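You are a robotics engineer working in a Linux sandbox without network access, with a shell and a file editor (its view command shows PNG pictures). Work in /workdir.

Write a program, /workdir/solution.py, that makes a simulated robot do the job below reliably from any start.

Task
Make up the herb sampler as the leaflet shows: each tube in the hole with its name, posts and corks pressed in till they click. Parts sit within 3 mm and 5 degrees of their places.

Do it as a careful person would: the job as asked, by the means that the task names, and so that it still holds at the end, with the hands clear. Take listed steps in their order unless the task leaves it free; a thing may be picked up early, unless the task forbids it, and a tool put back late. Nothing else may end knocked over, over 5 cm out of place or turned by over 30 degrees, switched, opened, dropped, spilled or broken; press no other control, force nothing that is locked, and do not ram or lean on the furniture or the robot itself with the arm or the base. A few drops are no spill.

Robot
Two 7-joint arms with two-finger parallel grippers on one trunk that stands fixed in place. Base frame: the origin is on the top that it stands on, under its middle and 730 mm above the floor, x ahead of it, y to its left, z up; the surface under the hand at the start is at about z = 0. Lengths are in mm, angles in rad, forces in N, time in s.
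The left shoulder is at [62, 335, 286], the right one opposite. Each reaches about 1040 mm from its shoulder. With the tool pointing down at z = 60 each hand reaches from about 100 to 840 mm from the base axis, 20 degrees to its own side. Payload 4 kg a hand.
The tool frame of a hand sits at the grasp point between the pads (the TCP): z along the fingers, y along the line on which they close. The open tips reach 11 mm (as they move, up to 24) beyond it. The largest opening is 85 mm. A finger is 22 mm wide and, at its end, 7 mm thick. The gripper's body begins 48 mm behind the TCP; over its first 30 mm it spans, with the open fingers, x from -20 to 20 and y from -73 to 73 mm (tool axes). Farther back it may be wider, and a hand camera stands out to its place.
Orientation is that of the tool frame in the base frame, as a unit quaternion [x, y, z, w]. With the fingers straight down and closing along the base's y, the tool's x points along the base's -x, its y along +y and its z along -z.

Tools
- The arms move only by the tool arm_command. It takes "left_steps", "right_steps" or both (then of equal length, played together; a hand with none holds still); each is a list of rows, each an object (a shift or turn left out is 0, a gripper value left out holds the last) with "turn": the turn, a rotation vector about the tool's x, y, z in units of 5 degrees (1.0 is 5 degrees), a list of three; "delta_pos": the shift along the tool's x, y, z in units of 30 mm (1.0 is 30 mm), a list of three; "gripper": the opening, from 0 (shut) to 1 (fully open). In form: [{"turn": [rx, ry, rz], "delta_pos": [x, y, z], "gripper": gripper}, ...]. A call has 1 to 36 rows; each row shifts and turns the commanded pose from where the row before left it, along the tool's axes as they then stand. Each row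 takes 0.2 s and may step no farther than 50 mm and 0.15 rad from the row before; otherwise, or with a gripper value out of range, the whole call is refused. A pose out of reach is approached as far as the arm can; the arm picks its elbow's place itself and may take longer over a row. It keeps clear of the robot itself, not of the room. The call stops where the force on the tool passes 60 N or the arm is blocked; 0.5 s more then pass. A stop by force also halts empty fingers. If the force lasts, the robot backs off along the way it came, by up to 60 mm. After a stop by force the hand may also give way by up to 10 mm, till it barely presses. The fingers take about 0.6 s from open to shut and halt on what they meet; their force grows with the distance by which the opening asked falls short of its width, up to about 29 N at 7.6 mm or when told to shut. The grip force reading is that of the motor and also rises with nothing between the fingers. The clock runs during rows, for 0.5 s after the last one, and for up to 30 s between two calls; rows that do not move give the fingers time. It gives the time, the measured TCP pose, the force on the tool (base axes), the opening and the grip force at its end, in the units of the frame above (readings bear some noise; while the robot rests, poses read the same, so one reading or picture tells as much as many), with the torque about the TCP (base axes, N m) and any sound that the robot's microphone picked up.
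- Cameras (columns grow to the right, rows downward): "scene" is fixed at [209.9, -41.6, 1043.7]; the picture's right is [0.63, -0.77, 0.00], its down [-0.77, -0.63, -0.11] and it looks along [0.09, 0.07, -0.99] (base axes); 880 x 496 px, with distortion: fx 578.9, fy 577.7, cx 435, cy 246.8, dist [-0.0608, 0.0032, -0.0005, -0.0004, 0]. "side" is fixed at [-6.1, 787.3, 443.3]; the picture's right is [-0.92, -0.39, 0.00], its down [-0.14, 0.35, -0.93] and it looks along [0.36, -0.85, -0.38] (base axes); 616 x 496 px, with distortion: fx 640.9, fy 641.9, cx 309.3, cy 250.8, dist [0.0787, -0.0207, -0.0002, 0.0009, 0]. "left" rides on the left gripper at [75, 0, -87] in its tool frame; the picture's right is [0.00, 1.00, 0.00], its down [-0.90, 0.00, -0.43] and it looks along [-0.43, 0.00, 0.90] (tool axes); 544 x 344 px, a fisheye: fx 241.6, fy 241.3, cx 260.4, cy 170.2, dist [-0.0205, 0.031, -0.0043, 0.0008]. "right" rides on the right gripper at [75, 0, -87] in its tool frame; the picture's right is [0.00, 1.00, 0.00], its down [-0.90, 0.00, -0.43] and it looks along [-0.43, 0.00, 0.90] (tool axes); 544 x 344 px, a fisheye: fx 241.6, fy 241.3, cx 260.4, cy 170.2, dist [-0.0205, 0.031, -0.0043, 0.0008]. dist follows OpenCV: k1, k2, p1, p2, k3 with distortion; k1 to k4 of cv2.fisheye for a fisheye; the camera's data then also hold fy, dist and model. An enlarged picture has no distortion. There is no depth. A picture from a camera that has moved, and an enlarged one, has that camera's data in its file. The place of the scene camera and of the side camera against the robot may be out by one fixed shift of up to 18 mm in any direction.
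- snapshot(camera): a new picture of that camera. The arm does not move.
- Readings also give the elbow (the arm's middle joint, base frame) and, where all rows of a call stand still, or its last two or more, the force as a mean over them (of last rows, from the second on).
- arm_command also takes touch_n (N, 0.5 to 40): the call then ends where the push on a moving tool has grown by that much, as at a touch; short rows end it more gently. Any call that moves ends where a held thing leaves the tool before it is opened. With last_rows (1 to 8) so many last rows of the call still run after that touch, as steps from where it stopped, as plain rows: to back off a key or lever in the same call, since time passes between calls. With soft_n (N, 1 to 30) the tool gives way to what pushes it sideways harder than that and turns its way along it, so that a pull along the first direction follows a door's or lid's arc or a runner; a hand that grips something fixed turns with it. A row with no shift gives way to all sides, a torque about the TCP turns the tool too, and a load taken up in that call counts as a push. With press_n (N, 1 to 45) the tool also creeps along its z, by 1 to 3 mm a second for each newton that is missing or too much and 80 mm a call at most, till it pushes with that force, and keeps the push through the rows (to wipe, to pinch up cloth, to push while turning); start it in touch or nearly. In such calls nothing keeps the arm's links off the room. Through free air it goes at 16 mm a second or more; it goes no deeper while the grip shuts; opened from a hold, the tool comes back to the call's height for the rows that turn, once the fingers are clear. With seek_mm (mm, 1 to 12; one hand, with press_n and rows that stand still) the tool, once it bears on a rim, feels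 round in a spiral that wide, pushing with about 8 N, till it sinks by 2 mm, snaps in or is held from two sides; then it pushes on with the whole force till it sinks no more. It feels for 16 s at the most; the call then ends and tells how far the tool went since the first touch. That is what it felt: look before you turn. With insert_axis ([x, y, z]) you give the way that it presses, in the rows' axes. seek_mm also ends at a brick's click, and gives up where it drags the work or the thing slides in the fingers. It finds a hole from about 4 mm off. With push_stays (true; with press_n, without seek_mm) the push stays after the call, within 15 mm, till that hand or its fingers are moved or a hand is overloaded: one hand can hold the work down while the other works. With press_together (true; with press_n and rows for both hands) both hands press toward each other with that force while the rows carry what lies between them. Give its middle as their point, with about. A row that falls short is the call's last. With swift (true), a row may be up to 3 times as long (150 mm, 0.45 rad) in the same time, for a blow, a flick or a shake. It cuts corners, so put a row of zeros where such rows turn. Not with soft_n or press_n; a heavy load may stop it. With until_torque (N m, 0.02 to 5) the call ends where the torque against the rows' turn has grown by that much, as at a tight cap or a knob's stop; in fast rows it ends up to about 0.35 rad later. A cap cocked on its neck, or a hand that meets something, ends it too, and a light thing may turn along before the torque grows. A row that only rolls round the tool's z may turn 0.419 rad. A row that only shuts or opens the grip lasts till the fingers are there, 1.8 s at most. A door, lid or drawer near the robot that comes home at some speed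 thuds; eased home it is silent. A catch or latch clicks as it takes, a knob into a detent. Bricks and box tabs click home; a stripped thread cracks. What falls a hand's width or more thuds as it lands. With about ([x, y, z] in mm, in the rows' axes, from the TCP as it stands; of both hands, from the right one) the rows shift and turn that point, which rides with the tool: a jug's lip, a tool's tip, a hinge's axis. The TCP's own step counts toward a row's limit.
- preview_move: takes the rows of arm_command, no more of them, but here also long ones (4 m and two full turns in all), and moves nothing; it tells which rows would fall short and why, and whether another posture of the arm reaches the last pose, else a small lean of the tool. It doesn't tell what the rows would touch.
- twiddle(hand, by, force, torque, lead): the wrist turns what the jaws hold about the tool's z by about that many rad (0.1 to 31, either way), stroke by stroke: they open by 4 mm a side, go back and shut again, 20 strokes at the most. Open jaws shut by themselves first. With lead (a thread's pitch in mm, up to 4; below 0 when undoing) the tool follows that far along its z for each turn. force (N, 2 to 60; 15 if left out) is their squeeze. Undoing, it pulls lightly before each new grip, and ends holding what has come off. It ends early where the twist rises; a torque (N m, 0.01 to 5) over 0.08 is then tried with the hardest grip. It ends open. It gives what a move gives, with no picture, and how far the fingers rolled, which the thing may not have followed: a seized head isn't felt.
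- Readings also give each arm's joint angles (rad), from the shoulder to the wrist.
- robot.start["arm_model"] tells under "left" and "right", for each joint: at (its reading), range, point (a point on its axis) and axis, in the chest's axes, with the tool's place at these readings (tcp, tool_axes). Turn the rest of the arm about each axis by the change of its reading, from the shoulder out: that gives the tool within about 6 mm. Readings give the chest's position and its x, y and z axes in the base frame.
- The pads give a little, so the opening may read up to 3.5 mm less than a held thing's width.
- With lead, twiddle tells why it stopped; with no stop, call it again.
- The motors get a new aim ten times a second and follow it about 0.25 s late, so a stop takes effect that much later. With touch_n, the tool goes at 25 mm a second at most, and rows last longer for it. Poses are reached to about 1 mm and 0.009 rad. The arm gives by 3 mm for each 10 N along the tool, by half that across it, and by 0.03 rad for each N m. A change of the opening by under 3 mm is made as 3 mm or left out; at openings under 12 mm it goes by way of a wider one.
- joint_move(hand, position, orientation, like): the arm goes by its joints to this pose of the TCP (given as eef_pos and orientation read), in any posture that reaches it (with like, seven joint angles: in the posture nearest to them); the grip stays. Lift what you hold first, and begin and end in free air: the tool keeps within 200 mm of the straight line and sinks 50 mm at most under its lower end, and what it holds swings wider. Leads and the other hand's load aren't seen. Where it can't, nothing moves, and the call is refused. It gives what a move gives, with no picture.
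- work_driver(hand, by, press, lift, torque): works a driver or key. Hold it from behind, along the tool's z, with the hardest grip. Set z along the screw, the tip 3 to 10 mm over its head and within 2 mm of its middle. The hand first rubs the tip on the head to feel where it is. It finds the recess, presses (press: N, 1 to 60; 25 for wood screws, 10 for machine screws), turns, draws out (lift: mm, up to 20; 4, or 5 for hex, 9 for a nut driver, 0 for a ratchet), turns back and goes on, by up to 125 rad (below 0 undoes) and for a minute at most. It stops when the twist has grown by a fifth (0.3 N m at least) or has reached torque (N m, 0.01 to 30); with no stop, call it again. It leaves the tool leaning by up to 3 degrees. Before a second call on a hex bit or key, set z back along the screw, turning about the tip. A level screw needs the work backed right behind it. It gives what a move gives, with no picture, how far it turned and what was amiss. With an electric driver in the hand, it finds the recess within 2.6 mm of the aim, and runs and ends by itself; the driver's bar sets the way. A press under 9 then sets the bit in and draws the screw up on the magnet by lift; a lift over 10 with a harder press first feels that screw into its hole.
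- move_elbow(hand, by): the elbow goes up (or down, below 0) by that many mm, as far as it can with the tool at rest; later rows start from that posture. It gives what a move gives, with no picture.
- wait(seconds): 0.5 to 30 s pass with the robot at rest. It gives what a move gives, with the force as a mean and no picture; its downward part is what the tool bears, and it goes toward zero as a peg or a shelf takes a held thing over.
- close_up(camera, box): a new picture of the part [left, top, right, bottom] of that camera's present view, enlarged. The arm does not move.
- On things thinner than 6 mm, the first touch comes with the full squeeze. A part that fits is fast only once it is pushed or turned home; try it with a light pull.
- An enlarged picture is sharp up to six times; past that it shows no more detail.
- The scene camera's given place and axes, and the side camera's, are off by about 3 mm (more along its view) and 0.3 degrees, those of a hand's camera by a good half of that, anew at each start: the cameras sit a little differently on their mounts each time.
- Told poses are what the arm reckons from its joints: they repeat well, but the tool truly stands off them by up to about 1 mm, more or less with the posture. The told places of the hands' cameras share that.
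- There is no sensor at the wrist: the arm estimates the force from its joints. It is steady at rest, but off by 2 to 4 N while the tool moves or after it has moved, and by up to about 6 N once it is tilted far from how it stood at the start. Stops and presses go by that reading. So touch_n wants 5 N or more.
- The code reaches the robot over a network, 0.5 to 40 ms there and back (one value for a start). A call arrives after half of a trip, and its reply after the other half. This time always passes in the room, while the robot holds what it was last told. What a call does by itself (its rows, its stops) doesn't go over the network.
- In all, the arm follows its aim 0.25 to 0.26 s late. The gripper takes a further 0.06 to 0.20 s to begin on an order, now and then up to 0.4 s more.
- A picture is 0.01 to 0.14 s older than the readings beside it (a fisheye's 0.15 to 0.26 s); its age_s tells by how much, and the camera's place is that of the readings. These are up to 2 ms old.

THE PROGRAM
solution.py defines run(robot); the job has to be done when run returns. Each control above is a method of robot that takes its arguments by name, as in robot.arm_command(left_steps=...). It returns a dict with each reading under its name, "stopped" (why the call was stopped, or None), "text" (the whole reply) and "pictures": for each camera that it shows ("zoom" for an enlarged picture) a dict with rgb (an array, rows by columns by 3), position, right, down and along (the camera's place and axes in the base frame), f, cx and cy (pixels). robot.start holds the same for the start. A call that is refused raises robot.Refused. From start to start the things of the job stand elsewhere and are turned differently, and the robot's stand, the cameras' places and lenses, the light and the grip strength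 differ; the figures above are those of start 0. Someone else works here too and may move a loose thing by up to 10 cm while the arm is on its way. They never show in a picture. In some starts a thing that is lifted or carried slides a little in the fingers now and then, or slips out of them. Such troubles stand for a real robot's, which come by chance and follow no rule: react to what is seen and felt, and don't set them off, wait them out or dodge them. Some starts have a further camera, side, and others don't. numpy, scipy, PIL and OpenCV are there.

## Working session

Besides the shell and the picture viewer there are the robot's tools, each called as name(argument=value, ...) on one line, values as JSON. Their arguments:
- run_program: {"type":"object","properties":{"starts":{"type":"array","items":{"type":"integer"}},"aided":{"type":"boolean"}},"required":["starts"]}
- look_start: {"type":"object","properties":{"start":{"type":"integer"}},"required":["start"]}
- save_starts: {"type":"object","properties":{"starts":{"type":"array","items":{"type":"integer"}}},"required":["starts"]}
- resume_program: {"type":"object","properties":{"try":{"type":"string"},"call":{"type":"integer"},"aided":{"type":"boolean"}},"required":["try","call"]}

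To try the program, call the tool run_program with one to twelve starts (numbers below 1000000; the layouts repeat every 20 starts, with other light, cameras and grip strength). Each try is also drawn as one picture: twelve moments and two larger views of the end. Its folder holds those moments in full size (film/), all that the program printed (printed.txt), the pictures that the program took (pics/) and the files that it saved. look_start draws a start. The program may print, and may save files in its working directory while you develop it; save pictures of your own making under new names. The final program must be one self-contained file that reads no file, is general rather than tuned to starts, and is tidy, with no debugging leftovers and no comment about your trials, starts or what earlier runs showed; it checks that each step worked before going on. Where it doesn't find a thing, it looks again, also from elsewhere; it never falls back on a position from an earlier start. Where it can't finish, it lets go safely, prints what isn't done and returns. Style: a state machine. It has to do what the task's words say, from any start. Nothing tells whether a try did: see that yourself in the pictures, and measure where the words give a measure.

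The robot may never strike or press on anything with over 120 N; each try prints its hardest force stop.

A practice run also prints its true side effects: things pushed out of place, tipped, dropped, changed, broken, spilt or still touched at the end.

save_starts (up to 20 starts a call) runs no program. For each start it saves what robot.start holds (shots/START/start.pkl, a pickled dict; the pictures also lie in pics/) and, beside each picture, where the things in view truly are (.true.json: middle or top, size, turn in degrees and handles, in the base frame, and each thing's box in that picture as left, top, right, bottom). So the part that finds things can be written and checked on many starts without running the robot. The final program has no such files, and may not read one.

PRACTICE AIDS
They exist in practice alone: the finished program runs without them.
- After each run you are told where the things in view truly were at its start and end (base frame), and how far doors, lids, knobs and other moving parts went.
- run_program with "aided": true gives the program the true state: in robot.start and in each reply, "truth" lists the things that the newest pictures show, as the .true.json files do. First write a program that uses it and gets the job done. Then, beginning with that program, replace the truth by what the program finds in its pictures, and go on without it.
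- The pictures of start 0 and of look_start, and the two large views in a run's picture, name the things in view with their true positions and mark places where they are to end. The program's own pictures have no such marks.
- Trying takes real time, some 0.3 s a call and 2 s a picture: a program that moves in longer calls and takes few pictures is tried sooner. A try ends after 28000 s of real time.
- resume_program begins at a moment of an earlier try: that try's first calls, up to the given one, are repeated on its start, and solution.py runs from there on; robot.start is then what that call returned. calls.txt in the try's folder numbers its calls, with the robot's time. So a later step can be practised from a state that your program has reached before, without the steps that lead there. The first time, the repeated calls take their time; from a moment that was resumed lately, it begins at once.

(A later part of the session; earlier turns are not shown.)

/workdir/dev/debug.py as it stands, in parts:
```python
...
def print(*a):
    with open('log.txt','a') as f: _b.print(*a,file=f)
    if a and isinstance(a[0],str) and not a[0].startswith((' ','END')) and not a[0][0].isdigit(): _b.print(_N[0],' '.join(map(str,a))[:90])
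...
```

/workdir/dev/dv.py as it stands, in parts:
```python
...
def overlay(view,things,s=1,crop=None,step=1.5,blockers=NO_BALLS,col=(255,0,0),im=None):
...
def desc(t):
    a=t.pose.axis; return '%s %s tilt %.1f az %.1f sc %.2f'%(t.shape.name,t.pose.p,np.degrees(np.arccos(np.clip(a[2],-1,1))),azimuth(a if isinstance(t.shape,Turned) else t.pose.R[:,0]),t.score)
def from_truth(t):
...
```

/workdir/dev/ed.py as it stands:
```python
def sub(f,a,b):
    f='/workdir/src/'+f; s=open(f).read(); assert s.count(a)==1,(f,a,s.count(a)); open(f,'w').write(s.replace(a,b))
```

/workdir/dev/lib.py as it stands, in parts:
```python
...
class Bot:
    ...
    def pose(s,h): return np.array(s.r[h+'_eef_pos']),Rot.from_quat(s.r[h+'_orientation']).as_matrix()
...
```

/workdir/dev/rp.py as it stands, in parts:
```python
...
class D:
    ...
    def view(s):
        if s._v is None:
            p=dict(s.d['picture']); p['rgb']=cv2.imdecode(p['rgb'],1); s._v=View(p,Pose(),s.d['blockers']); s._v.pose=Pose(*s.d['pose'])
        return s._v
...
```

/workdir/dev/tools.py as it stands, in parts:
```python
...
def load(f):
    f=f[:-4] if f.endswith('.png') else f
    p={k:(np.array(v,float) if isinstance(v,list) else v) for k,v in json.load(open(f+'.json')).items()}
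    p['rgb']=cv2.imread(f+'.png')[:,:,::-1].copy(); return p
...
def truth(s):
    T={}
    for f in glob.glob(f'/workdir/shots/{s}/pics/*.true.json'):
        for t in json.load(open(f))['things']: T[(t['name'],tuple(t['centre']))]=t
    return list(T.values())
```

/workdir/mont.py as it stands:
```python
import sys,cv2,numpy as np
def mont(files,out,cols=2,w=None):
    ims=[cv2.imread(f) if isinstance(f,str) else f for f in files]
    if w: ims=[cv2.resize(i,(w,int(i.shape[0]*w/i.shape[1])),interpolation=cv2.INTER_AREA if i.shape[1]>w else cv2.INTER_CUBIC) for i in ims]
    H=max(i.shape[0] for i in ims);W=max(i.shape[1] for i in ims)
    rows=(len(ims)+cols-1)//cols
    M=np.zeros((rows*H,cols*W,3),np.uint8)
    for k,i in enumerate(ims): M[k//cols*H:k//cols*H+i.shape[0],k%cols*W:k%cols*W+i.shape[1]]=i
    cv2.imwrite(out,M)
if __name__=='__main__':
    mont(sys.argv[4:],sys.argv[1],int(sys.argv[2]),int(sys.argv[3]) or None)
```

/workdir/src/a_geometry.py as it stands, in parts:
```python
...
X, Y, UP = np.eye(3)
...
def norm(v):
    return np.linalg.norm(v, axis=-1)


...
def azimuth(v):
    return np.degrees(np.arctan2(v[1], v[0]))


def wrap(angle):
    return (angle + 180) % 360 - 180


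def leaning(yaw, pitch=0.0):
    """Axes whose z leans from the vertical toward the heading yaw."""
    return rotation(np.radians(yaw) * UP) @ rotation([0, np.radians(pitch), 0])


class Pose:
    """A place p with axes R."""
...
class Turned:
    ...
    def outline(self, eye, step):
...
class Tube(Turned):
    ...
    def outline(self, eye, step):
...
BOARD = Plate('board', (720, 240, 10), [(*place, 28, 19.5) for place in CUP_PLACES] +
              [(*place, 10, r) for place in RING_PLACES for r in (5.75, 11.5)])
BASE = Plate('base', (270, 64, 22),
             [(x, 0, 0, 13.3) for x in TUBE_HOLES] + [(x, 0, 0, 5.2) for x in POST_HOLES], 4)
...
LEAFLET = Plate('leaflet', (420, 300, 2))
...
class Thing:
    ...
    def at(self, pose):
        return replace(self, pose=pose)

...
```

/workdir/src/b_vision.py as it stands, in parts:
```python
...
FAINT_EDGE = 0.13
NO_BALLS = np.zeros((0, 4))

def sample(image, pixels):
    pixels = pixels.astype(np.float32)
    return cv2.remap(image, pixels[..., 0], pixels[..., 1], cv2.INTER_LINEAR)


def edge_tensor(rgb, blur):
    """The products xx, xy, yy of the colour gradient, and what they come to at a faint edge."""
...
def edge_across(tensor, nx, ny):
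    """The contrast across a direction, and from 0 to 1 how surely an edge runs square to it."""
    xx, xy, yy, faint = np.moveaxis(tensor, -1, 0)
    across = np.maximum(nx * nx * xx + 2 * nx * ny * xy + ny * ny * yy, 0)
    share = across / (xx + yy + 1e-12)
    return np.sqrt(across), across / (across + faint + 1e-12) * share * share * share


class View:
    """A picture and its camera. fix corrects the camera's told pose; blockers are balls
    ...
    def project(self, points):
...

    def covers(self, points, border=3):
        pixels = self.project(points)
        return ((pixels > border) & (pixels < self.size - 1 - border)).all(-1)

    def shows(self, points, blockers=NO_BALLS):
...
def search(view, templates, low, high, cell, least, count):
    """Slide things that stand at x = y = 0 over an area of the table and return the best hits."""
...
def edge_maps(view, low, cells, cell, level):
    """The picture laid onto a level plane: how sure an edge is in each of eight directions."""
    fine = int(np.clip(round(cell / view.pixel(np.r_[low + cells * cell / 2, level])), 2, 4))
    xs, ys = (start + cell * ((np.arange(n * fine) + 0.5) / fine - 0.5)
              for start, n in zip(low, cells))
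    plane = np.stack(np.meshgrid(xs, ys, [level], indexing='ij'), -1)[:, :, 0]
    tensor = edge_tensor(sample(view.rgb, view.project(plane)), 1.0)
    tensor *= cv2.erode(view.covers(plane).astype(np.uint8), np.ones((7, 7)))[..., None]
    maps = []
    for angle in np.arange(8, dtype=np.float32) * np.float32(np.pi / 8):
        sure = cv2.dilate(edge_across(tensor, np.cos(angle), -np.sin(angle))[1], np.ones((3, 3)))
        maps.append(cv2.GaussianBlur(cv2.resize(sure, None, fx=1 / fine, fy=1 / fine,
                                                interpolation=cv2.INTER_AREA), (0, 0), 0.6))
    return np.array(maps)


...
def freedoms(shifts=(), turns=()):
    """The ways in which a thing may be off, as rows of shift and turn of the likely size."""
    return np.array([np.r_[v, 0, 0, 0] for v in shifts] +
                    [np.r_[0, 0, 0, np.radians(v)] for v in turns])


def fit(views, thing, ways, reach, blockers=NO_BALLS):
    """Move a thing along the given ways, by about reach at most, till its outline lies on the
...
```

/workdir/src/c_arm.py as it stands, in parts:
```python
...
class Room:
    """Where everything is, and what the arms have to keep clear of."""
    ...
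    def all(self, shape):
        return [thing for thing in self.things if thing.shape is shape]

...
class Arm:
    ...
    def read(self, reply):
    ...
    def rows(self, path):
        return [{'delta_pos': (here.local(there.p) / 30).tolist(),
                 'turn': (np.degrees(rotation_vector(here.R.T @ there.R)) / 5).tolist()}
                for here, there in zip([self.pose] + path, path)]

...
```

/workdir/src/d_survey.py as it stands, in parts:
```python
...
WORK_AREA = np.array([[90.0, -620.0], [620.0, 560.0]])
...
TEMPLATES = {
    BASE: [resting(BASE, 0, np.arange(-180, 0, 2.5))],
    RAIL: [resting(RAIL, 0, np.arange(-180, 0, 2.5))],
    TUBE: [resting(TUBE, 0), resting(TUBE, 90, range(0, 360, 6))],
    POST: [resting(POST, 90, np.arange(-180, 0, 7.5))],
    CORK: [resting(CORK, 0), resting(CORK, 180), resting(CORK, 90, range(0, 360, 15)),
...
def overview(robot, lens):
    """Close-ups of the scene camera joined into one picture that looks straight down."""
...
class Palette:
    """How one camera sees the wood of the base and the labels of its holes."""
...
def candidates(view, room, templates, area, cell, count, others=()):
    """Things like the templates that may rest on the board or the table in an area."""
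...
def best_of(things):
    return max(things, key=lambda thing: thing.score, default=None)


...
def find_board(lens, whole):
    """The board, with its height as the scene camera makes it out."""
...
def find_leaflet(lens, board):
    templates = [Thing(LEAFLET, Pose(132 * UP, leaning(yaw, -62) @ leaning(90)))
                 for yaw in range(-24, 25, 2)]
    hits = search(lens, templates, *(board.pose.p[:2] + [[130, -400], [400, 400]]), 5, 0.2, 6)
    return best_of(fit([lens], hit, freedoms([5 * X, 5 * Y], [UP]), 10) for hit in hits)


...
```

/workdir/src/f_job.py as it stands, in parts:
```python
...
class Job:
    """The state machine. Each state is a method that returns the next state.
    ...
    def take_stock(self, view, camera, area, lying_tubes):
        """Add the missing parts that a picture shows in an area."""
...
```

```bash
cd /workdir/runs; ls 036_start309; cat 036_start309/printed.txt | tail; cat 036_start309/log.txt | cut -c1-200| tail -30; tail -5 036_start309/calls.txt; echo; grep -v "^    \(cork\|tube\|rail\)\|^       F\|heard" 036_start305/log.txt | cut -c1-175 | head -120
```

```text
arms.txt
calls.txt
film
film.png
log.txt
pics
printed.txt
solution.py
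0 t0 c0 SET_UP
18 8.7 s close_up
19 8.8 s close_up
20 8.8 s close_up
21 8.9 s close_up
22 8.9 s close_up

0 t0 c0 SET_UP
    post [ 393.1 -194.9   19. ] tilt 90.0 az -180 sc 0.74 
24 t10 c15 CALIBRATE
    fix [ -1.59   1.24 -10.76] [array([ 0.59,  1.35, -2.48]), array([ 0.1 , -0.86, -2.71])] base [269.8  39.7  21. ] tilt 0.0 az -90 sc 0.92 board [330.7  39.6   5. ] tilt 0.0
68 t69 c16 CHOOSE
68 t69 c16 INSPECT
68 t69 c16 CHOOSE
68 t69 c16 SEARCH
    post [ 391.5 -193.6   19. ] tilt 90.0 az -180 sc 0.74 
    post [ 391.5 -193.6   19. ] tilt 90.0 az -180 sc 0.74 
    post [ 391.5 -193.6   19. ] tilt 90.0 az -180 sc 0.74 
    post [ 391.5 -193.6   19. ] tilt 90.0 az -180 sc 0.74 
    post [565.9 -65.3   9. ] tilt 90.0 az -91 sc 0.50 
92 t94 c20 CHOOSE
    plan 5.8 left [566.4 -47.9  26.9] (89,45) open 32 post [565.9 -65.3   9. ] tilt 90.0 az -91 sc 0.50 herb None
92 t94 c21 APPROACH
      STOP stopped in row 1 (left hand): the force on the tool passed its limit at 62 N (the readings are from after the stop); the commanded pose is now the measured one
       joint_move
      STOP stopped in row 1 (left hand): the force on the tool passed its limit at 62 N (the readings are from after the stop); the commanded pose is now the measured one
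approach: the left arm did not get to [567.  -5.  69.]
105 t113 c21 RECOVER
108 t116 c21 SURVEY
    post [ 391.5 -193.6   19. ] tilt 90.0 az -180 sc 0.75 
126 t121 c34 CALIBRATE
    fix [ -1.59   1.24 -10.76] [array([ 0.59,  1.35, -2.48]), array([ 0.1 , -0.86, -2.71])] base [271.1  39.9  21. ] tilt 0.0 az -90 sc 0.92 board [330.7  39.6   5. ] tilt 0.0
126 t121 c34 CHOOSE
126 t121 c34 INSPECT
126 t121 c34 CHOOSE
126 t121 c34 SEARCH
    post [ 391.5 -193.6   19. ] tilt 90.0 az -180 sc 0.75 
    post [ 391.5 -193.6   19. ] tilt 90.0 az -180 sc 0.75 
    post [ 391.5 -193.6   19. ] tilt 90.0 az -180 sc 0.75 
    post [ 391.5 -193.6   19. ] tilt 90.0 az -180 sc 0.75 
    post [442.7  -4.   19. ] tilt 90.0 az -83 sc 0.47 
144 t154 c38 CHOOSE
    plan 25.1 right [ 377.5 -193.7   36.2] (-180,0) open 25 post [ 391.5 -193.6   19. ] tilt 90.0 az -180 sc 0.75 herb None
144 t154 c41 APPROACH
    seen post [ 390.8 -193.5   18.5] tilt 90.0 az -179 sc 0.78 moved [-0.8  0.1 -0.5] 
    plan 24.5 right [ 376.8 -193.7   35.7] (-179,0) open 25 post [ 390.8 -193.5   18.5] tilt 90.0 az -179 sc 0.75 herb None
149 t163 c44 GRASP
    feel 10N from [-0.48 -0.52 31.69] to [0.42 0.38 0.29] 
155 t172 c44 CARRY
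    placing 4.9 seat None [488.9 -73.7  26.5] (-210,0)
    load w17.7 [-0.03  0.54 -0.72] [ 0.   0.3 -0. ] sc 0.69 
161 t178 c44 SET_DOWN
    feel 7N from [-0.06  0.33 12.74] to [0.64 0.43 0.44] 
165 t183 c44 CHOOSE
    plan 2.7 right [486.8 -72.5  27.9] (-210,38) open 32 post [500.6 -80.5   9. ] tilt 90.0 az 150 sc 0.69 herb None
165 t183 c45 APPROACH
    seen post [501.3 -80.    8.6] tilt 90.0 az 150 sc 0.75 moved [ 0.7  0.5 -0.4] 
    plan 2.6 right [487.5 -72.   27.4] (-210,38) open 32 post [501.3 -80.    8.6] tilt 90.0 az 150 sc 0.69 herb None
173 t191 c46 GRASP
    feel 10N from [-17.09   9.51  25.29] to [ 0.31 -0.39  0.19] 
180 t198 c46 CARRY
    placing 2.1 seat 1 [284.2 -91.6  71.5] (-225,-52)
    load w17.7 [-0.94  0.34  2.34] [ 0.1 -4.7 -0.1] sc 0.63 
186 t204 c46 INSERT
    rack [-1.61  0.57  0.  ] 0.15 deg sc 0.90
    feel 10N from [-0.86 -0.43 21.87] to [ 0.34 -0.03  7.67] TOUCH
194 t213 c46 CHOOSE
194 t213 c46 PRESS
    feel 24N from [ 0.3  -0.34 21.61] to [ 0.1   0.36 13.61] TOUCH
201 t222 c46 CHOOSE
    plan 21.0 left [284.  -69.2  66.8] (30,45) open 32 post [269.5 -77.6  56. ] tilt 180.0 az -90 sc 0.63 herb None
201 t222 c50 APPROACH
    seen post [270.6 -77.9  55. ] tilt 180.0 az -90 sc 0.62 moved [ 1.1 -0.4 -1. ] 
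    plan 20.8 left [285.1 -69.6  65.8] (30,45) open 32 post [270.6 -77.9  55. ] tilt 180.0 az -90 sc 0.63 herb None
209 t236 c53 GRASP
    feel 10N from [18.98 11.35 22.49] to [ 0.58 -0.25 -0.01] 
    rack [ 0.89 -0.76  0.  ] 0.16 deg sc 0.73
218 t247 c53 CARRY
    placing 6.0 seat None [500.9 178.7  26.1] (90,-45)
    load w17.7 [ 1.26  0.13 -0.38] [0.  0.2 0. ] sc 0.70 
227 t257 c54 SET_DOWN
    feel 7N from [ 0.2  -0.02 13.36] to [0.1  0.08 0.16] 
231 t262 c54 CHOOSE
    plan 2.7 left [500.9 205.4  27.9] (90,38) open 32 post [500.9 189.5   9. ] tilt 90.0 az 90 sc 0.70 herb None
231 t262 c55 APPROACH
    seen post [501.2 188.8   8.6] tilt 90.0 az 90 sc 0.74 moved [ 0.3 -0.6 -0.4] 
    plan 2.6 left [501.2 204.8  27.5] (-270,38) open 32 post [501.2 188.8   8.6] tilt 90.0 az 90 sc 0.70 herb None
239 t270 c56 GRASP
    feel 10N from [-0.36 19.97 24.93] to [ 0.44 -0.03 -0.07] 
245 t277 c56 CARRY
    placing 2.1 seat 1 [282.8 -64.3  71.9] (-135,-52)
    load w17.7 [ 0.64  0.35 -0.6 ] [ 0.   0.3 -0. ] sc 0.65 
251 t285 c56 INSERT
    rack [ 0.89 -0.41  0.  ] 0.37 deg sc 0.89
    feel 10N from [ 0.21  0.46 21.5 ] to [ 0.41 -0.04  8.6 ] TOUCH
259 t294 c56 CHOOSE
259 t294 c56 PRESS
    feel 24N from [ 0.86  0.16 21.51] to [ 1.46 -1.34 13.61] 
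268 t306 c56 CHOOSE
    plan None
choose: there is no way to grasp a post
268 t306 c57 RECOVER
270 t309 c57 SURVEY
288 t314 c70 CALIBRATE
    fix [ -1.59   1.24 -10.76] [array([ 0.59,  1.35, -2.48]), array([ 0.1 , -0.86, -2.71])] base [270.9  39.9  21. ] tilt 0.0 az -90 sc 0.92 board [330.7  39.6   5. ] tilt 0.0
288 t314 c70 CHOOSE
288 t314 c70 INSPECT
    seat 0 post None
296 t336 c71 CHOOSE
296 t336 c71 SEARCH
344 t397 c94 CHOOSE
344 t397 c94 SURVEY
    post [591.8 190.    9. ] tilt 90.0 az -99 sc 0.45 
361 t401 c108 CALIBRATE
    fix [ -1.59   1.24 -10.76] [array([ 0.59,  1.35, -2.48]), array([ 0.1 , -0.86, -2.71])] base [270.9  39.9  21. ] tilt 0.0 az -90 sc 0.92 board [330.7  39.6   5. ] tilt 0.0
361 t401 c108 CHOOSE
361 t401 c108 INSPECT
366 t420 c108 CHOOSE
366 t420 c108 SEARCH
    post [591.8 190.    9. ] tilt 90.0 az -99 sc 0.45 
373 t428 c110 CHOOSE
    plan 2.7 left [589.5 174.2  27.9] (-99,38) open 32 post [591.8 190.    9. ] tilt 90.0 az -99 sc 0.45 herb None
373 t428 c110 APPROACH
      STOP stopped in row 1 (left hand): the force on the tool passed its limit at 61 N (the readings are from after the stop); the commanded pose is now the measured one
       joint_move
      STOP stopped in row 1 (left hand): the force on the tool passed its limit at 63 N (the readings are from after the stop); the commanded pose is now the measured one
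approach: the left arm did not get to [584. 138.  75.]
```

```bash
cd /workdir/runs; python3 /workdir/mont.py /workdir/pics/a.png 2 800 036_start305/v001_stock.jpg 036_start305/v005_stock.jpg 036_start309/pics/000_scene.png 036_start305/pics/000_scene.png; ls 036_start309/pics | tail -4;  ls 036_start305/v*stock* | head -8
```

```text
022_zoom.json
022_zoom.png
023_zoom.json
023_zoom.png
036_start305/v001_stock.jpg
036_start305/v002_stock.jpg
036_start305/v003_stock.jpg
036_start305/v004_stock.jpg
036_start305/v005_stock.jpg
036_start305/v006_stock.jpg
036_start305/v007_stock.jpg
036_start305/v008_stock.jpg
```

View /workdir/pics/a.png

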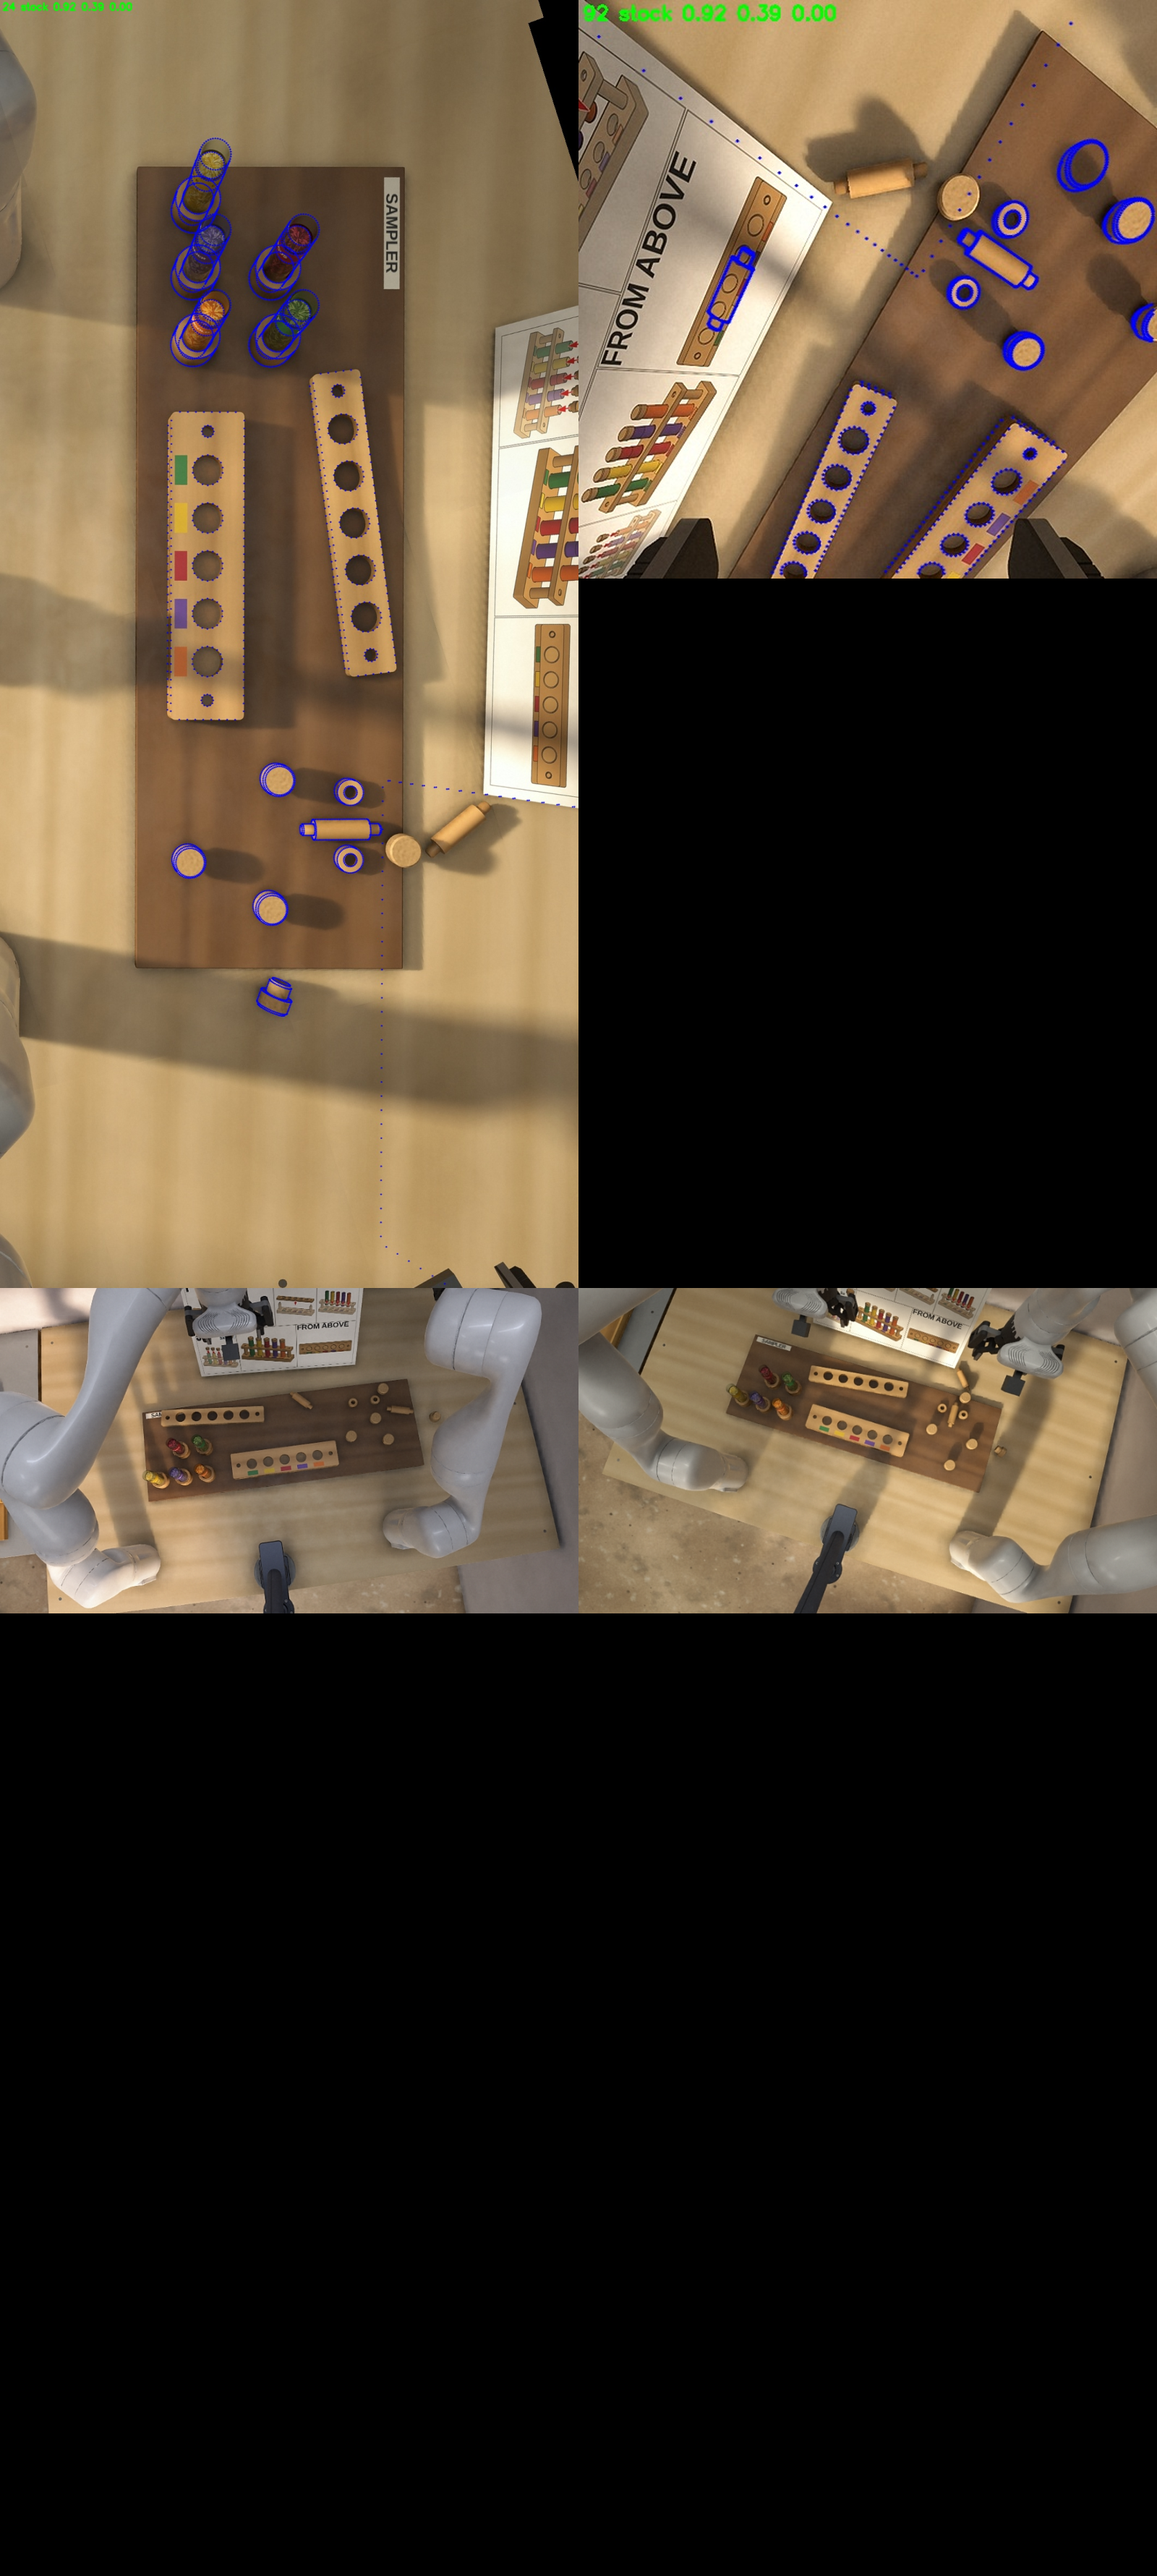

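```bash
cd /workdir; cat runs/036_start309/calls.txt | head -12; cat dev/tools.py | head -30; ls runs/036_start309/pics | tr '\n' ' '; free -m; nproc; cat /sys/fs/cgroup/memory.max /sys/fs/cgroup/memory.peak /sys/fs/cgroup/memory.events 2>/dev/null
```

```text
1 0.1 s preview_move
2 2.8 s arm_command
3 3.7 s arm_command
4 3.8 s preview_move
5 5.4 s move_elbow
6 6.1 s arm_command
7 8.2 s arm_command
8 8.2 s snapshot
9 8.3 s close_up
10 8.3 s close_up
11 8.4 s close_up
12 8.4 s close_up
import json,glob,sys,os
sys.path.insert(0,'/workdir'); sys.path.insert(0,'/workdir/dev')
import numpy as np, cv2
from lib import project
from mont import mont
def load(f):
    f=f[:-4] if f.endswith('.png') else f
    p={k:(np.array(v,float) if isinstance(v,list) else v) for k,v in json.load(open(f+'.json')).items()}
    p['rgb']=cv2.imread(f+'.png')[:,:,::-1].copy(); return p
def ortho(p,x0,x1,y0,y1,z,s):
    X,Y=np.meshgrid(np.arange(x1,x0,-1/s),np.arange(y1,y0,-1/s),indexing='ij')
    u=project(p,np.stack([X,Y,0*X+z],-1)).astype(np.float32)
    return cv2.remap(p['rgb'],u[...,0],u[...,1],cv2.INTER_LINEAR)
def truth(s):
    T={}
    for f in glob.glob(f'/workdir/shots/{s}/pics/*.true.json'):
        for t in json.load(open(f))['things']: T[(t['name'],tuple(t['centre']))]=t
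    return list(T.values())
000_left.json 000_left.png 000_right.json 000_right.png 000_scene.json 000_scene.png 000_side.json 000_side.png 009_scene.json 009_scene.png 010_zoom.json 010_zoom.png 011_zoom.json 011_zoom.png 012_zoom.json 012_zoom.png 013_zoom.json 013_zoom.png 014_zoom.json 014_zoom.png 015_zoom.json 015_zoom.png 016_zoom.json 016_zoom.png 017_zoom.json 017_zoom.png 018_zoom.json 018_zoom.png 019_zoom.json 019_zoom.png 020_zoom.json 020_zoom.png 021_zoom.json 021_zoom.png 022_zoom.json 022_zoom.png 023_zoom.json 023_zoom.png                total        used        free      shared  buff/cache   available
Mem:            3984         381        3244          13         589        3603
Swap:              0           0           0
2
```

```bash
cd /workdir; cat > dev/setup.py <<'E'
# replay the scene pictures of a run's set_up
exec(open('/workdir/dev/dv.py').read())
class Replay:
    def __init__(s,run):
        fs=sorted(glob.glob(f'/workdir/runs/{run}/pics/*.png'),key=lambda f:int(os.path.basename(f).split('_')[0]))
        k=next(i for i,f in enumerate(fs) if f.endswith('_scene.png') and not os.path.basename(f).startswith('000'))
        s.scene=load(fs[k]); s.fs=fs[k+1:]
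    def close_up(s,camera,box): return {'pictures':{'zoom':load(s.fs.pop(0))}}
def pictures(run):
    r=Replay(run); return r.scene,overview(r,View(r.scene))
E
cat > /tmp/t6.py <<'E'
exec(open('/workdir/dev/setup.py').read())
import resource
def mem(t): print(t,resource.getrusage(0).ru_maxrss//1024,'MB %.1fs'%time.process_time(),flush=True)
mem('start')
p=pictures(sys.argv[1]); mem('pics')
board=find_board(*map(View,p)); print(desc(board)); mem('board')
fix=Pose((BOARD.top-board.pose.p[2])*UP); lens,whole=(View(q,fix) for q in p); room=Room(); room.board=board=board.at(fix@board.pose)
base=best_of(candidates(whole,room,TEMPLATES[BASE],WORK_AREA,2.5,3)); mem('base')
l=find_leaflet(lens,board); print(desc(l)); mem('leaflet')
job=Job.__new__(Job); job.room=room; room.base=base; room.things=[base,l]; job.palettes={'scene':Palette(whole,base)}; job.doubts=[]; job.lenience=0
job.take_stock(whole,'scene',WORK_AREA,False); mem('stock')
job.room.things=[base,l]; job.take_stock(whole,'scene',WORK_AREA,True); mem('stock2')
E
python3 /tmp/t6.py 036_start309; python3 /tmp/t6.py 036_start305 | tail -5; grep -h CALIBRATE runs/036*/log.txt | head -20
```

```text
start 94 MB 0.6s
pics 111 MB 1.1s
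board [330.74 -58.39  16.59] tilt 0.0 az 90.0 sc 0.75
board 313 MB 2.3s
base 438 MB 4.0s
leaflet [595.58 -78.7  132.  ] tilt 62.0 az 87.0 sc 0.91
leaflet 438 MB 4.7s
stock 881 MB 15.1s
stock2 881 MB 28.7s
base 441 MB 4.2s
leaflet [ 507.36 -363.49  132.  ] tilt 62.0 az 89.8 sc 0.39
leaflet 441 MB 4.9s
stock 891 MB 15.8s
stock2 891 MB 29.8s
25 t11 c14 CALIBRATE
21 t14 c14 CALIBRATE
170 t179 c37 CALIBRATE
19 t11 c14 CALIBRATE
25 t10 c14 CALIBRATE
22 t11 c14 CALIBRATE
24 t10 c15 CALIBRATE
126 t121 c34 CALIBRATE
288 t314 c70 CALIBRATE
361 t401 c108 CALIBRATE
407 t456 c124 CALIBRATE
440 t500 c139 CALIBRATE
480 t551 c156 CALIBRATE
518 t598 c173 CALIBRATE
21 t12 c15 CALIBRATE
24 t10 c14 CALIBRATE
23 t9 c14 CALIBRATE
```

```bash
cd /workdir; cat > /tmp/t7.py <<'E'
exec(open('/workdir/dev/setup.py').read())
import re
ims=[]; seen=set()
for run in sorted(glob.glob('/workdir/runs/03[0-6]_*')):
    run=os.path.basename(run)
    f=glob.glob(f'/workdir/runs/{run}/d001_stock.pkl')
    if not f: continue
    d=pickle.load(open(f[0],'rb')); t=[t for t in d['things'] if t['shape']=='leaflet']
    print(run,t and ('%.2f'%t[0]['score'],(t[0]['p']-d['board']['p']).round(),round(azimuth(t[0]['R'][:,2]))))
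r=Replay('036_start305'); cv2.imwrite('/workdir/pics/a.png',cv2.resize(r.scene['rgb'][:,:,::-1],None,fx=1.5,fy=1.5))
E
python3 /tmp/t7.py
```

```text
031_start111 ('0.81', array([233.,   1., 127.]), -180)
031_start114 ('0.73', array([255., -52., 127.]), 176)
032_start115 ('0.91', array([263., -15., 127.]), -176)
032_start116 ('0.70', array([273., -32., 127.]), -177)
032_start117 ('0.74', array([275.,  -6., 127.]), -180)
032_start118 ('0.75', array([277., -51., 127.]), 180)
032_start119 ('0.74', array([246.,  54., 127.]), -179)
033_start136 ('0.91', array([269., -33., 127.]), -179)
033_start201 ('0.74', array([264.,  45., 127.]), 177)
033_start208 ('0.89', array([263., -72., 127.]), -177)
033_start213 ('0.91', array([225., -53., 127.]), 176)
034_start43 ('0.90', array([257.,  73., 127.]), -174)
034_start54 ('0.74', array([258., -54., 127.]), 177)
035_start43 ('0.89', array([257.,  73., 127.]), -174)
035_start54 ('0.73', array([258., -54., 127.]), 177)
035_start59 ('0.71', array([246.,  53., 127.]), -179)
036_start300 ('0.88', array([237.,  67., 127.]), 174)
036_start301 ('0.88', array([264.,  44., 127.]), 177)
036_start302 ('0.70', array([277.,  27., 127.]), -178)
036_start303 ('0.90', array([257.,  73., 127.]), -174)
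036_start304 ('0.73', array([258.,  65., 127.]), -174)
036_start305 ('0.39', array([ 175., -402.,  127.]), 180)
036_start306 ('0.74', array([243., -69., 127.]), -179)
036_start307 ('0.72', array([252., -98., 127.]), -175)
036_start310 ('0.83', array([250., -49., 127.]), -178)
```

View /workdir/pics/a.png

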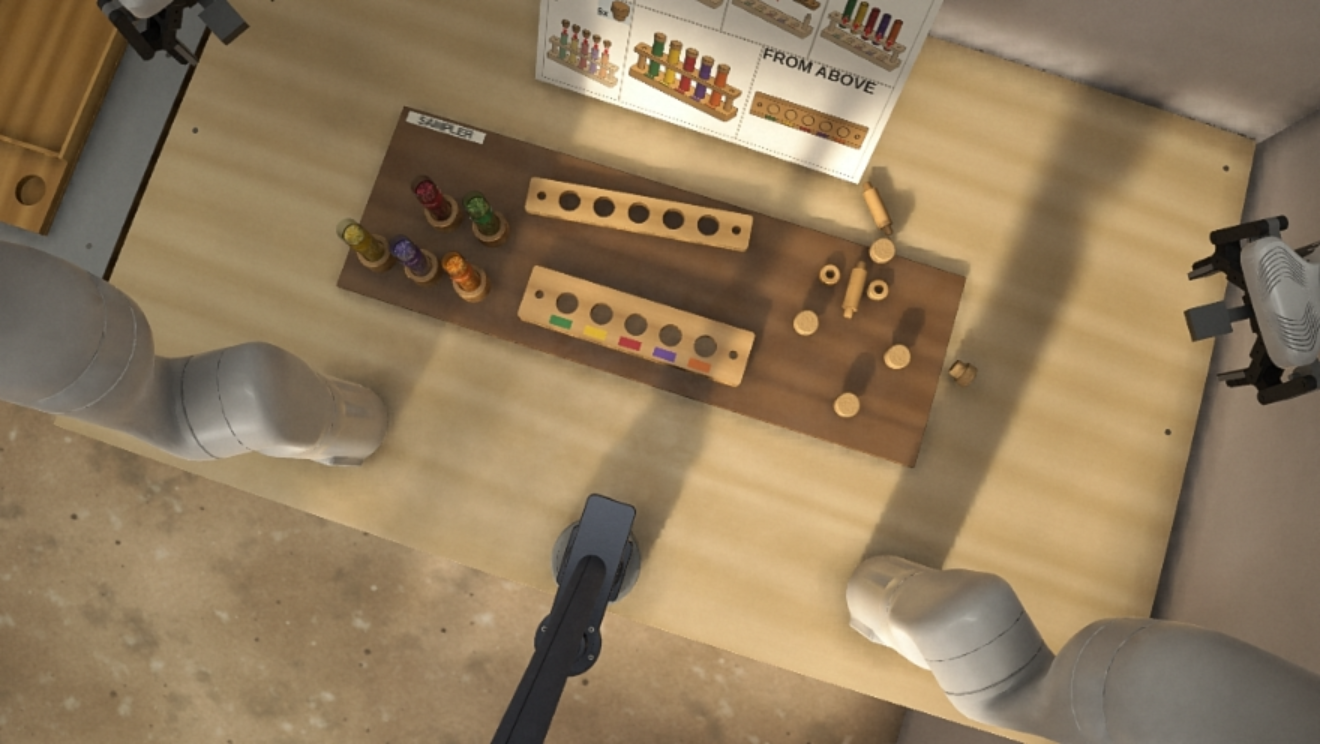

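```bash
cd /workdir; python3 - <<'E'
exec(open('dev/ed.py').read())
sub('b_vision.py','''    xs, ys = (start + cell * ((np.arange(n * fine) + 0.5) / fine - 0.5)
              for start, n in zip(low, cells))
    plane = np.stack(np.meshgrid(xs, ys, [level], indexing='ij'), -1)[:, :, 0]
    tensor = edge_tensor(sample(view.rgb, view.project(plane)), 1.0)
    tensor *= cv2.erode(view.covers(plane).astype(np.uint8), np.ones((7, 7)))[..., None]
    maps = []
    for angle in np.arange(8, dtype=np.float32) * np.float32(np.pi / 8):
        sure = cv2.dilate(edge_across(tensor, np.cos(angle), -np.sin(angle))[1], np.ones((3, 3)))
        maps.append(cv2.GaussianBlur(cv2.resize(sure, None, fx=1 / fine, fy=1 / fine,
                                                interpolation=cv2.INTER_AREA), (0, 0), 0.6))
    return np.array(maps)
''','''    maps = np.zeros((8, *cells), np.float32)
    for first in range(0, cells[0], STRIP):
        count = min(STRIP, cells[0] - first)
        xs = low[0] + cell * np.arange(first - 6, first + count + 6)
        plane = np.dstack(np.broadcast_arrays(xs[:, None], low[1] + cell * np.arange(cells[1]),
                                              level))
        pixels = cv2.resize(view.project(plane).astype(np.float32), None, fx=fine, fy=fine)
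        inside = cv2.erode(view.holds(pixels).astype(np.uint8), np.ones((7, 7)))
        tensor = edge_tensor(sample(view.rgb, pixels), 1.0) * inside[..., None]
        for k, angle in enumerate(np.arange(8, dtype=np.float32) * np.float32(np.pi / 8)):
            sure = edge_across(tensor, np.cos(angle), -np.sin(angle))[1]
            sure = cv2.resize(cv2.dilate(sure, np.ones((3, 3))), plane.shape[1::-1],
                              interpolation=cv2.INTER_AREA)
            maps[k, first:first + count] = cv2.GaussianBlur(sure, (0, 0), 0.6)[6:-6]
    return maps
''')
sub('b_vision.py','''    def covers(self, points, border=3):
        pixels = self.project(points)
        return ((pixels > border) & (pixels < self.size - 1 - border)).all(-1)
''','''    def holds(self, pixels):
        u, v = np.moveaxis(pixels, -1, 0)
        return (u > 3) & (v > 3) & (u < self.size[0] - 4) & (v < self.size[1] - 4)

    def covers(self, points):
        return self.holds(self.project(points))
''')
sub('b_vision.py','''NO_BALLS = ''','''STRIP = 96      # rows of cells that are worked on at a time, to save memory
NO_BALLS = ''')
E
grep -n "covers(" src/*.py; python3 /tmp/t6.py 036_start309; cat > /tmp/t8.py <<'E'
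exec(open('/workdir/dev/setup.py').read())
import cProfile,pstats
p=pictures('036_start309')
board=find_board(*map(View,p))
fix=Pose((BOARD.top-board.pose.p[2])*UP); lens,whole=(View(q,fix) for q in p); room=Room(); room.board=board=board.at(fix@board.pose)
base=best_of(candidates(whole,room,TEMPLATES[BASE],WORK_AREA,2.5,3))
job=Job.__new__(Job); job.room=room; room.base=base; room.things=[base]; job.palettes={'scene':Palette(whole,base)}; job.doubts=[]; job.lenience=0
cProfile.run("job.take_stock(whole,'scene',WORK_AREA,True)",'/tmp/prof'); pstats.Stats('/tmp/prof').sort_stats('cumtime').print_stats(14)
for t in room.things: print(desc(t))
E
python3 /tmp/t8.py | cut -c1-150 | tail -36
```

```text
src/b_vision.py:68:    def covers(self, points):
src/b_vision.py:77:        return self.covers(points) & ~hidden.any(1)
src/d_survey.py:34:    grid, tile = grid[lens.covers(grid)], lens.size / 4
src/d_survey.py:39:        shared = grid[part.covers(grid)]
start 94 MB 0.6s
pics 110 MB 1.0s
board [330.74 -58.39  16.59] tilt 0.0 az 90.0 sc 0.75
board 306 MB 2.2s
base 306 MB 3.7s
leaflet [595.58 -78.7  132.  ] tilt 62.0 az 87.0 sc 0.91
leaflet 306 MB 4.4s
stock 307 MB 13.3s
stock2 307 MB 25.2s
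         7784951 function calls in 12.888 seconds

   Ordered by: cumulative time
   List reduced from 279 to 14 due to restriction <14>

   ncalls  tottime  percall  cumtime  percall filename:lineno(function)
        1    0.000    0.000   12.888   12.888 {built-in method builtins.exec}
        1    0.000    0.000   12.887   12.887 <string>:1(<module>)
        1    0.000    0.000   12.887   12.887 /workdir/src/f_job.py:83(take_stock)
       77    0.001    0.000   12.881    0.167 /workdir/src/f_job.py:94(sightings)
        4    0.013    0.003   12.795    3.199 /workdir/src/d_survey.py:92(candidates)
        8    0.959    0.120   11.518    1.440 /workdir/src/b_vision.py:108(search)
     4188    0.027    0.000    5.064    0.001 /workdir/src/a_geometry.py:276(outline)
     3642    0.060    0.000    4.480    0.001 /workdir/src/b_vision.py:159(flat_outline)
        8    0.149    0.019    3.802    0.475 /workdir/src/b_vision.py:139(edge_maps)
     2127    0.388    0.000    2.831    0.001 /workdir/src/a_geometry.py:149(outline)
     1821    0.121    0.000    1.933    0.001 /workdir/src/a_geometry.py:176(outline)
       48    0.131    0.003    1.830    0.038 /workdir/src/b_vision.py:17(edge_tensor)
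   389507    1.785    0.000    1.785    0.000 {scaleAdd}


base [271.04 -58.71  21.  ] tilt 0.0 az -90.0 sc 0.94
rail [413.13 113.59  16.  ] tilt 0.0 az -95.3 sc 0.94
tube [260.59 261.17  67.5 ] tilt 0.0 az 0.0 sc 0.61
tube [330.92 141.19  67.5 ] tilt 0.0 az 0.0 sc 0.60
tube [260.54 201.19  67.5 ] tilt 0.0 az 0.0 sc 0.59
tube [263.99 145.08  67.5 ] tilt 0.0 az 0.0 sc 0.56
tube [330.8  201.25  67.5 ] tilt 0.0 az 0.0 sc 0.56
cork [ 425.08 -341.3    23.  ] tilt 0.0 az 0.0 sc 0.79
cork [ 348.12 -307.35   23.  ] tilt 0.0 az 0.0 sc 0.77
cork [ 288.18 -330.39   23.  ] tilt 0.0 az 0.0 sc 0.76
post [ 364.42 -378.49   19.  ] tilt 90.0 az -104.5 sc 0.73
post [ 425.31 -123.53   19.  ] tilt 90.0 az -135.2 sc 0.73
cork [ 308.96 -236.5    23.  ] tilt 0.0 az 0.0 sc 0.70
cork [ 333.93 -468.27   13.  ] tilt 0.0 az 0.0 sc 0.61
```

```bash
cd /workdir; cat > /tmp/t9.py <<'E'
exec(open('/workdir/dev/setup.py').read())
TR={}
for s in range(20):
    T=truth(s); l=[t for t in T if 'leaflet' in t['name']]; b=[t for t in T if 'board' in t['name']]
    if l and b: TR[s]=from_truth(l[0]),from_truth(b[0])
print(len(TR),np.percentile([(l.pose.p-b.pose.p)[:2] for l,b in TR.values()],[0,100],axis=0),np.percentile([wrap(azimuth(l.pose.axis)-180) for l,b in TR.values()],[0,100]))
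def new(lens,board):
    templates = [Thing(LEAFLET, Pose(132 * UP, leaning(yaw, -62) @ leaning(90))) for yaw in range(-16, 17, 2)]
    hits = search(lens, templates, *(board.pose.p[:2] + [[170, -260], [350, 260]]), 5, 0.1, 25)
    return [fit([lens], hit, freedoms([5 * X, 5 * Y], [UP]), 10) for hit in hits]
done=set(); rows=[]
for run in sorted(glob.glob('/workdir/runs/*_start*'))[::-1]:
    run=os.path.basename(run); s=int(run.split('start')[1])
    if s in done or s%20 not in TR: continue
    try: r=Replay(run)
    except Exception: continue
    done.add(s); l,b=TR[s%20]
    lens=View(r.scene); bb=fit([lens],b,freedoms([8*X,8*Y,12*UP],[.3*UP]),25); lens=View(r.scene,Pose(b.pose.p-bb.pose.p))
    fs=new(lens,b); good=[(f.score,k) for k,f in enumerate(fs) if norm(f.pose.p-l.pose.p)<12]; bad=[f.score for f in fs if norm(f.pose.p-l.pose.p)>=12]
    best=best_of(fs); vis=lens.covers(l.outline(lens.pose.p,3)[0]).mean()
    rows.append((max(good,default=(0,0))[0]-max(bad),s,max(good,default=0),max(bad),vis,(best.pose.p-l.pose.p).round(1)))
print(len(rows),'least good',min(r[2][0] if r[2] else 0 for r in rows),'most bad',max(r[3] for r in rows),'rank',max(r[2][1] for r in rows if r[2]))
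for r in sorted(rows,key=lambda r:r[0])[:10]: print('%.2f'%r[0],r[1],np.round(r[2],2),'%.2f vis %.2f'%r[3:5],r[5])
E
python3 /tmp/t9.py
```

```text
20 [[220.06 -96.81]
 [273.    71.28]] [-6.  6.]
50 least good 0 most bad 0.5731959670958409 rank 2
-0.53 213 0 0.53 vis 0.59 [ 42.1 -12.6  -1. ]
-0.42 30 0 0.42 vis 0.92 [-48.3 292.7  -1. ]
-0.41 306 0 0.41 vis 1.00 [-15.4   4.8  -1. ]
-0.39 111 0 0.39 vis 0.75 [ -33.1 -113.1   -1. ]
0.21 16 [0.58 0.  ] 0.37 vis 0.79 [-4.6  0.1 -1. ]
0.22 23 [0.74 0.  ] 0.52 vis 0.90 [ 4.3  1.  -1. ]
0.23 119 [0.76 0.  ] 0.53 vis 0.80 [ 7.4  0.9 -1. ]
0.26 307 [0.76 0.  ] 0.51 vis 0.79 [ 7.6 -0.1 -1. ]
0.26 100 [0.68 0.  ] 0.42 vis 1.00 [ 6.5 -1.1 -1. ]
0.26 114 [0.74 0.  ] 0.48 vis 1.00 [ 4.8  0.8 -1. ]
```

```bash
cd /workdir; python3 - <<'E'
s=open('/tmp/t9.py').read()
s=s.replace("lens=View(r.scene); bb=fit([lens],b,freedoms([8*X,8*Y,12*UP],[.3*UP]),25); lens=View(r.scene,Pose(b.pose.p-bb.pose.p))",
"""try: p=pictures(run)
    except Exception as e: print('skip',run); continue
    bb=find_board(*map(View,p)); lens=View(r.scene,Pose(b.pose.p-bb.pose.p)); print(s,'%.2f'%bb.score,end='; ')""")
open('/tmp/t9.py','w').write(s)
E
python3 /tmp/t9.py
```

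```text
20 [[220.06 -96.81]
 [273.    71.28]] [-6.  6.]
310 0.79; 309 0.75; 307 0.81; 306 0.77; 305 0.73; 304 0.82; 303 0.76; 302 0.76; 301 0.82; 300 0.80; 59 0.78; 54 0.84; 43 0.77; 213 0.82; 208 0.82; 201 0.80; 136 0.81; 119 0.80; 118 0.76; 117 0.73; 116 0.74; 115 0.75; 114 0.81; 111 0.82; 113 0.77; 112 0.85; 110 0.76; 109 0.82; 103 0.69; 108 0.75; 107 0.73; 106 0.72; 105 0.84; 100 0.85; 104 0.76; 102 0.84; 41 0.82; 38 0.65; skip 017_start35
33 0.79; skip 017_start30
29 0.77; 28 0.80; 26 0.76; 23 0.78; 22 0.79; 20 0.82; 7 0.46; 1 0.46; skip 014_start16
47 least good 0 most bad 0.5694656043077017 rank 2
-0.45 213 0 0.45 vis 0.61 [-23.9   6.9  -1. ]
-0.41 306 0 0.41 vis 1.00 [-14.8   5.6  -1. ]
-0.40 111 0 0.40 vis 0.75 [ -33.4 -112.6   -1. ]
0.21 23 [0.74 0.  ] 0.53 vis 0.90 [ 4.8  1.4 -1. ]
0.21 307 [0.72 0.  ] 0.51 vis 0.80 [ 8.6 -0.8 -1. ]
0.22 119 [0.74 0.  ] 0.52 vis 0.81 [ 9.1  1.  -1. ]
0.25 114 [0.73 0.  ] 0.48 vis 1.00 [ 5.   0.9 -1. ]
0.25 116 [0.69 0.  ] 0.44 vis 0.79 [ 8.9  0.7 -1. ]
0.26 41 [0.69 0.  ] 0.43 vis 0.79 [ 0.9  0.1 -1. ]
0.26 100 [0.67 0.  ] 0.41 vis 1.00 [ 8.  -0.9 -1. ]
```

```bash
cd /workdir; cat > /tmp/t10.py <<'E'
exec(open('/workdir/dev/setup.py').read())
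ims=[]
for run in ('036_start306','033_start213','031_start111'):
    s=int(run.split('start')[1]); T=truth(s%20); l=from_truth([t for t in T if 'leaflet' in t['name']][0]); b=from_truth([t for t in T if 'board' in t['name']][0])
    p=pictures(run); bb=find_board(*map(View,p)); lens=View(p[0],Pose(b.pose.p-bb.pose.p))
    templates = [Thing(LEAFLET, Pose(132 * UP, leaning(yaw, -62) @ leaning(90))) for yaw in range(-16, 17, 2)]
    hits = search(lens, templates, *(b.pose.p[:2] + [[170, -260], [350, 260]]), 5, 0.1, 25)
    print(run,desc(l),bb.pose.p-b.pose.p)
    for h in hits[:4]: f=fit([lens], h, freedoms([5 * X, 5 * Y], [UP]), 10); print('  ',h.pose.p-l.pose.p,desc(f))
    print('  old',desc(find_leaflet(lens,b)))
    im=overlay(lens,[l],1,step=6); ims.append(overlay(lens,[hits[0]],1,step=6,col=(0,0,255),im=im)[:300])
cv2.imwrite('/workdir/pics/a.png',np.vstack(ims))
E
python3 /tmp/t10.py
```

```text
036_start306 leaflet [561. -30. 133.] tilt 62.0 az 90.0 sc 0.00 [ 2.19 -8.45 12.19]
   [-16.   0.  -1.] leaflet [546.22 -24.35 132.  ] tilt 62.0 az 83.9 sc 0.41
   [ -31. -115.   -1.] leaflet [ 526.33 -150.94  132.  ] tilt 62.0 az 89.9 sc 0.38
   [-31. -75.  -1.] leaflet [ 526.24 -108.62  132.  ] tilt 62.0 az 90.0 sc 0.35
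   [-31. 105.  -1.] leaflet [525.82  74.94 132.  ] tilt 62.0 az 90.2 sc 0.34
  old leaflet [573.17 -28.91 132.  ] tilt 62.0 az 90.6 sc 0.74
033_start213 leaflet [550.06  37.81 133.  ] tilt 62.0 az 86.0 sc 0.00 [6.08 1.58 7.28]
   [-25.06   7.19  -1.  ] leaflet [526.14  44.69 132.  ] tilt 62.0 az 86.6 sc 0.45
   [-35.06  97.19  -1.  ] leaflet [516.46 136.13 132.  ] tilt 62.0 az 100.5 sc 0.27
   [ -40.06 -107.81   -1.  ] leaflet [510.15 -71.38 132.  ] tilt 62.0 az 82.5 sc 0.31
   [-50.06 207.19  -1.  ] leaflet [507.92 241.83 132.  ] tilt 62.0 az 96.7 sc 0.29
  old leaflet [553.65  37.72 132.  ] tilt 62.0 az 85.6 sc 0.76
031_start111 leaflet [559. -60. 133.] tilt 62.0 az 90.0 sc 0.00 [-3.59 -5.61 10.25]
   [-14.   5.  -1.] leaflet [543.65 -53.72 132.  ] tilt 62.0 az 83.6 sc 0.38
   [-29. 115.  -1.] leaflet [526.12  57.72 132.  ] tilt 62.0 az 89.9 sc 0.33
   [-49. 155.  -1.] leaflet [507.01  98.17 132.  ] tilt 62.0 az 98.9 sc 0.34
   [ -29. -110.   -1.] leaflet [ 525.63 -172.64  132.  ] tilt 62.0 az 90.0 sc 0.40
  old leaflet [562.9  -59.42 132.  ] tilt 62.0 az 89.9 sc 0.79
```

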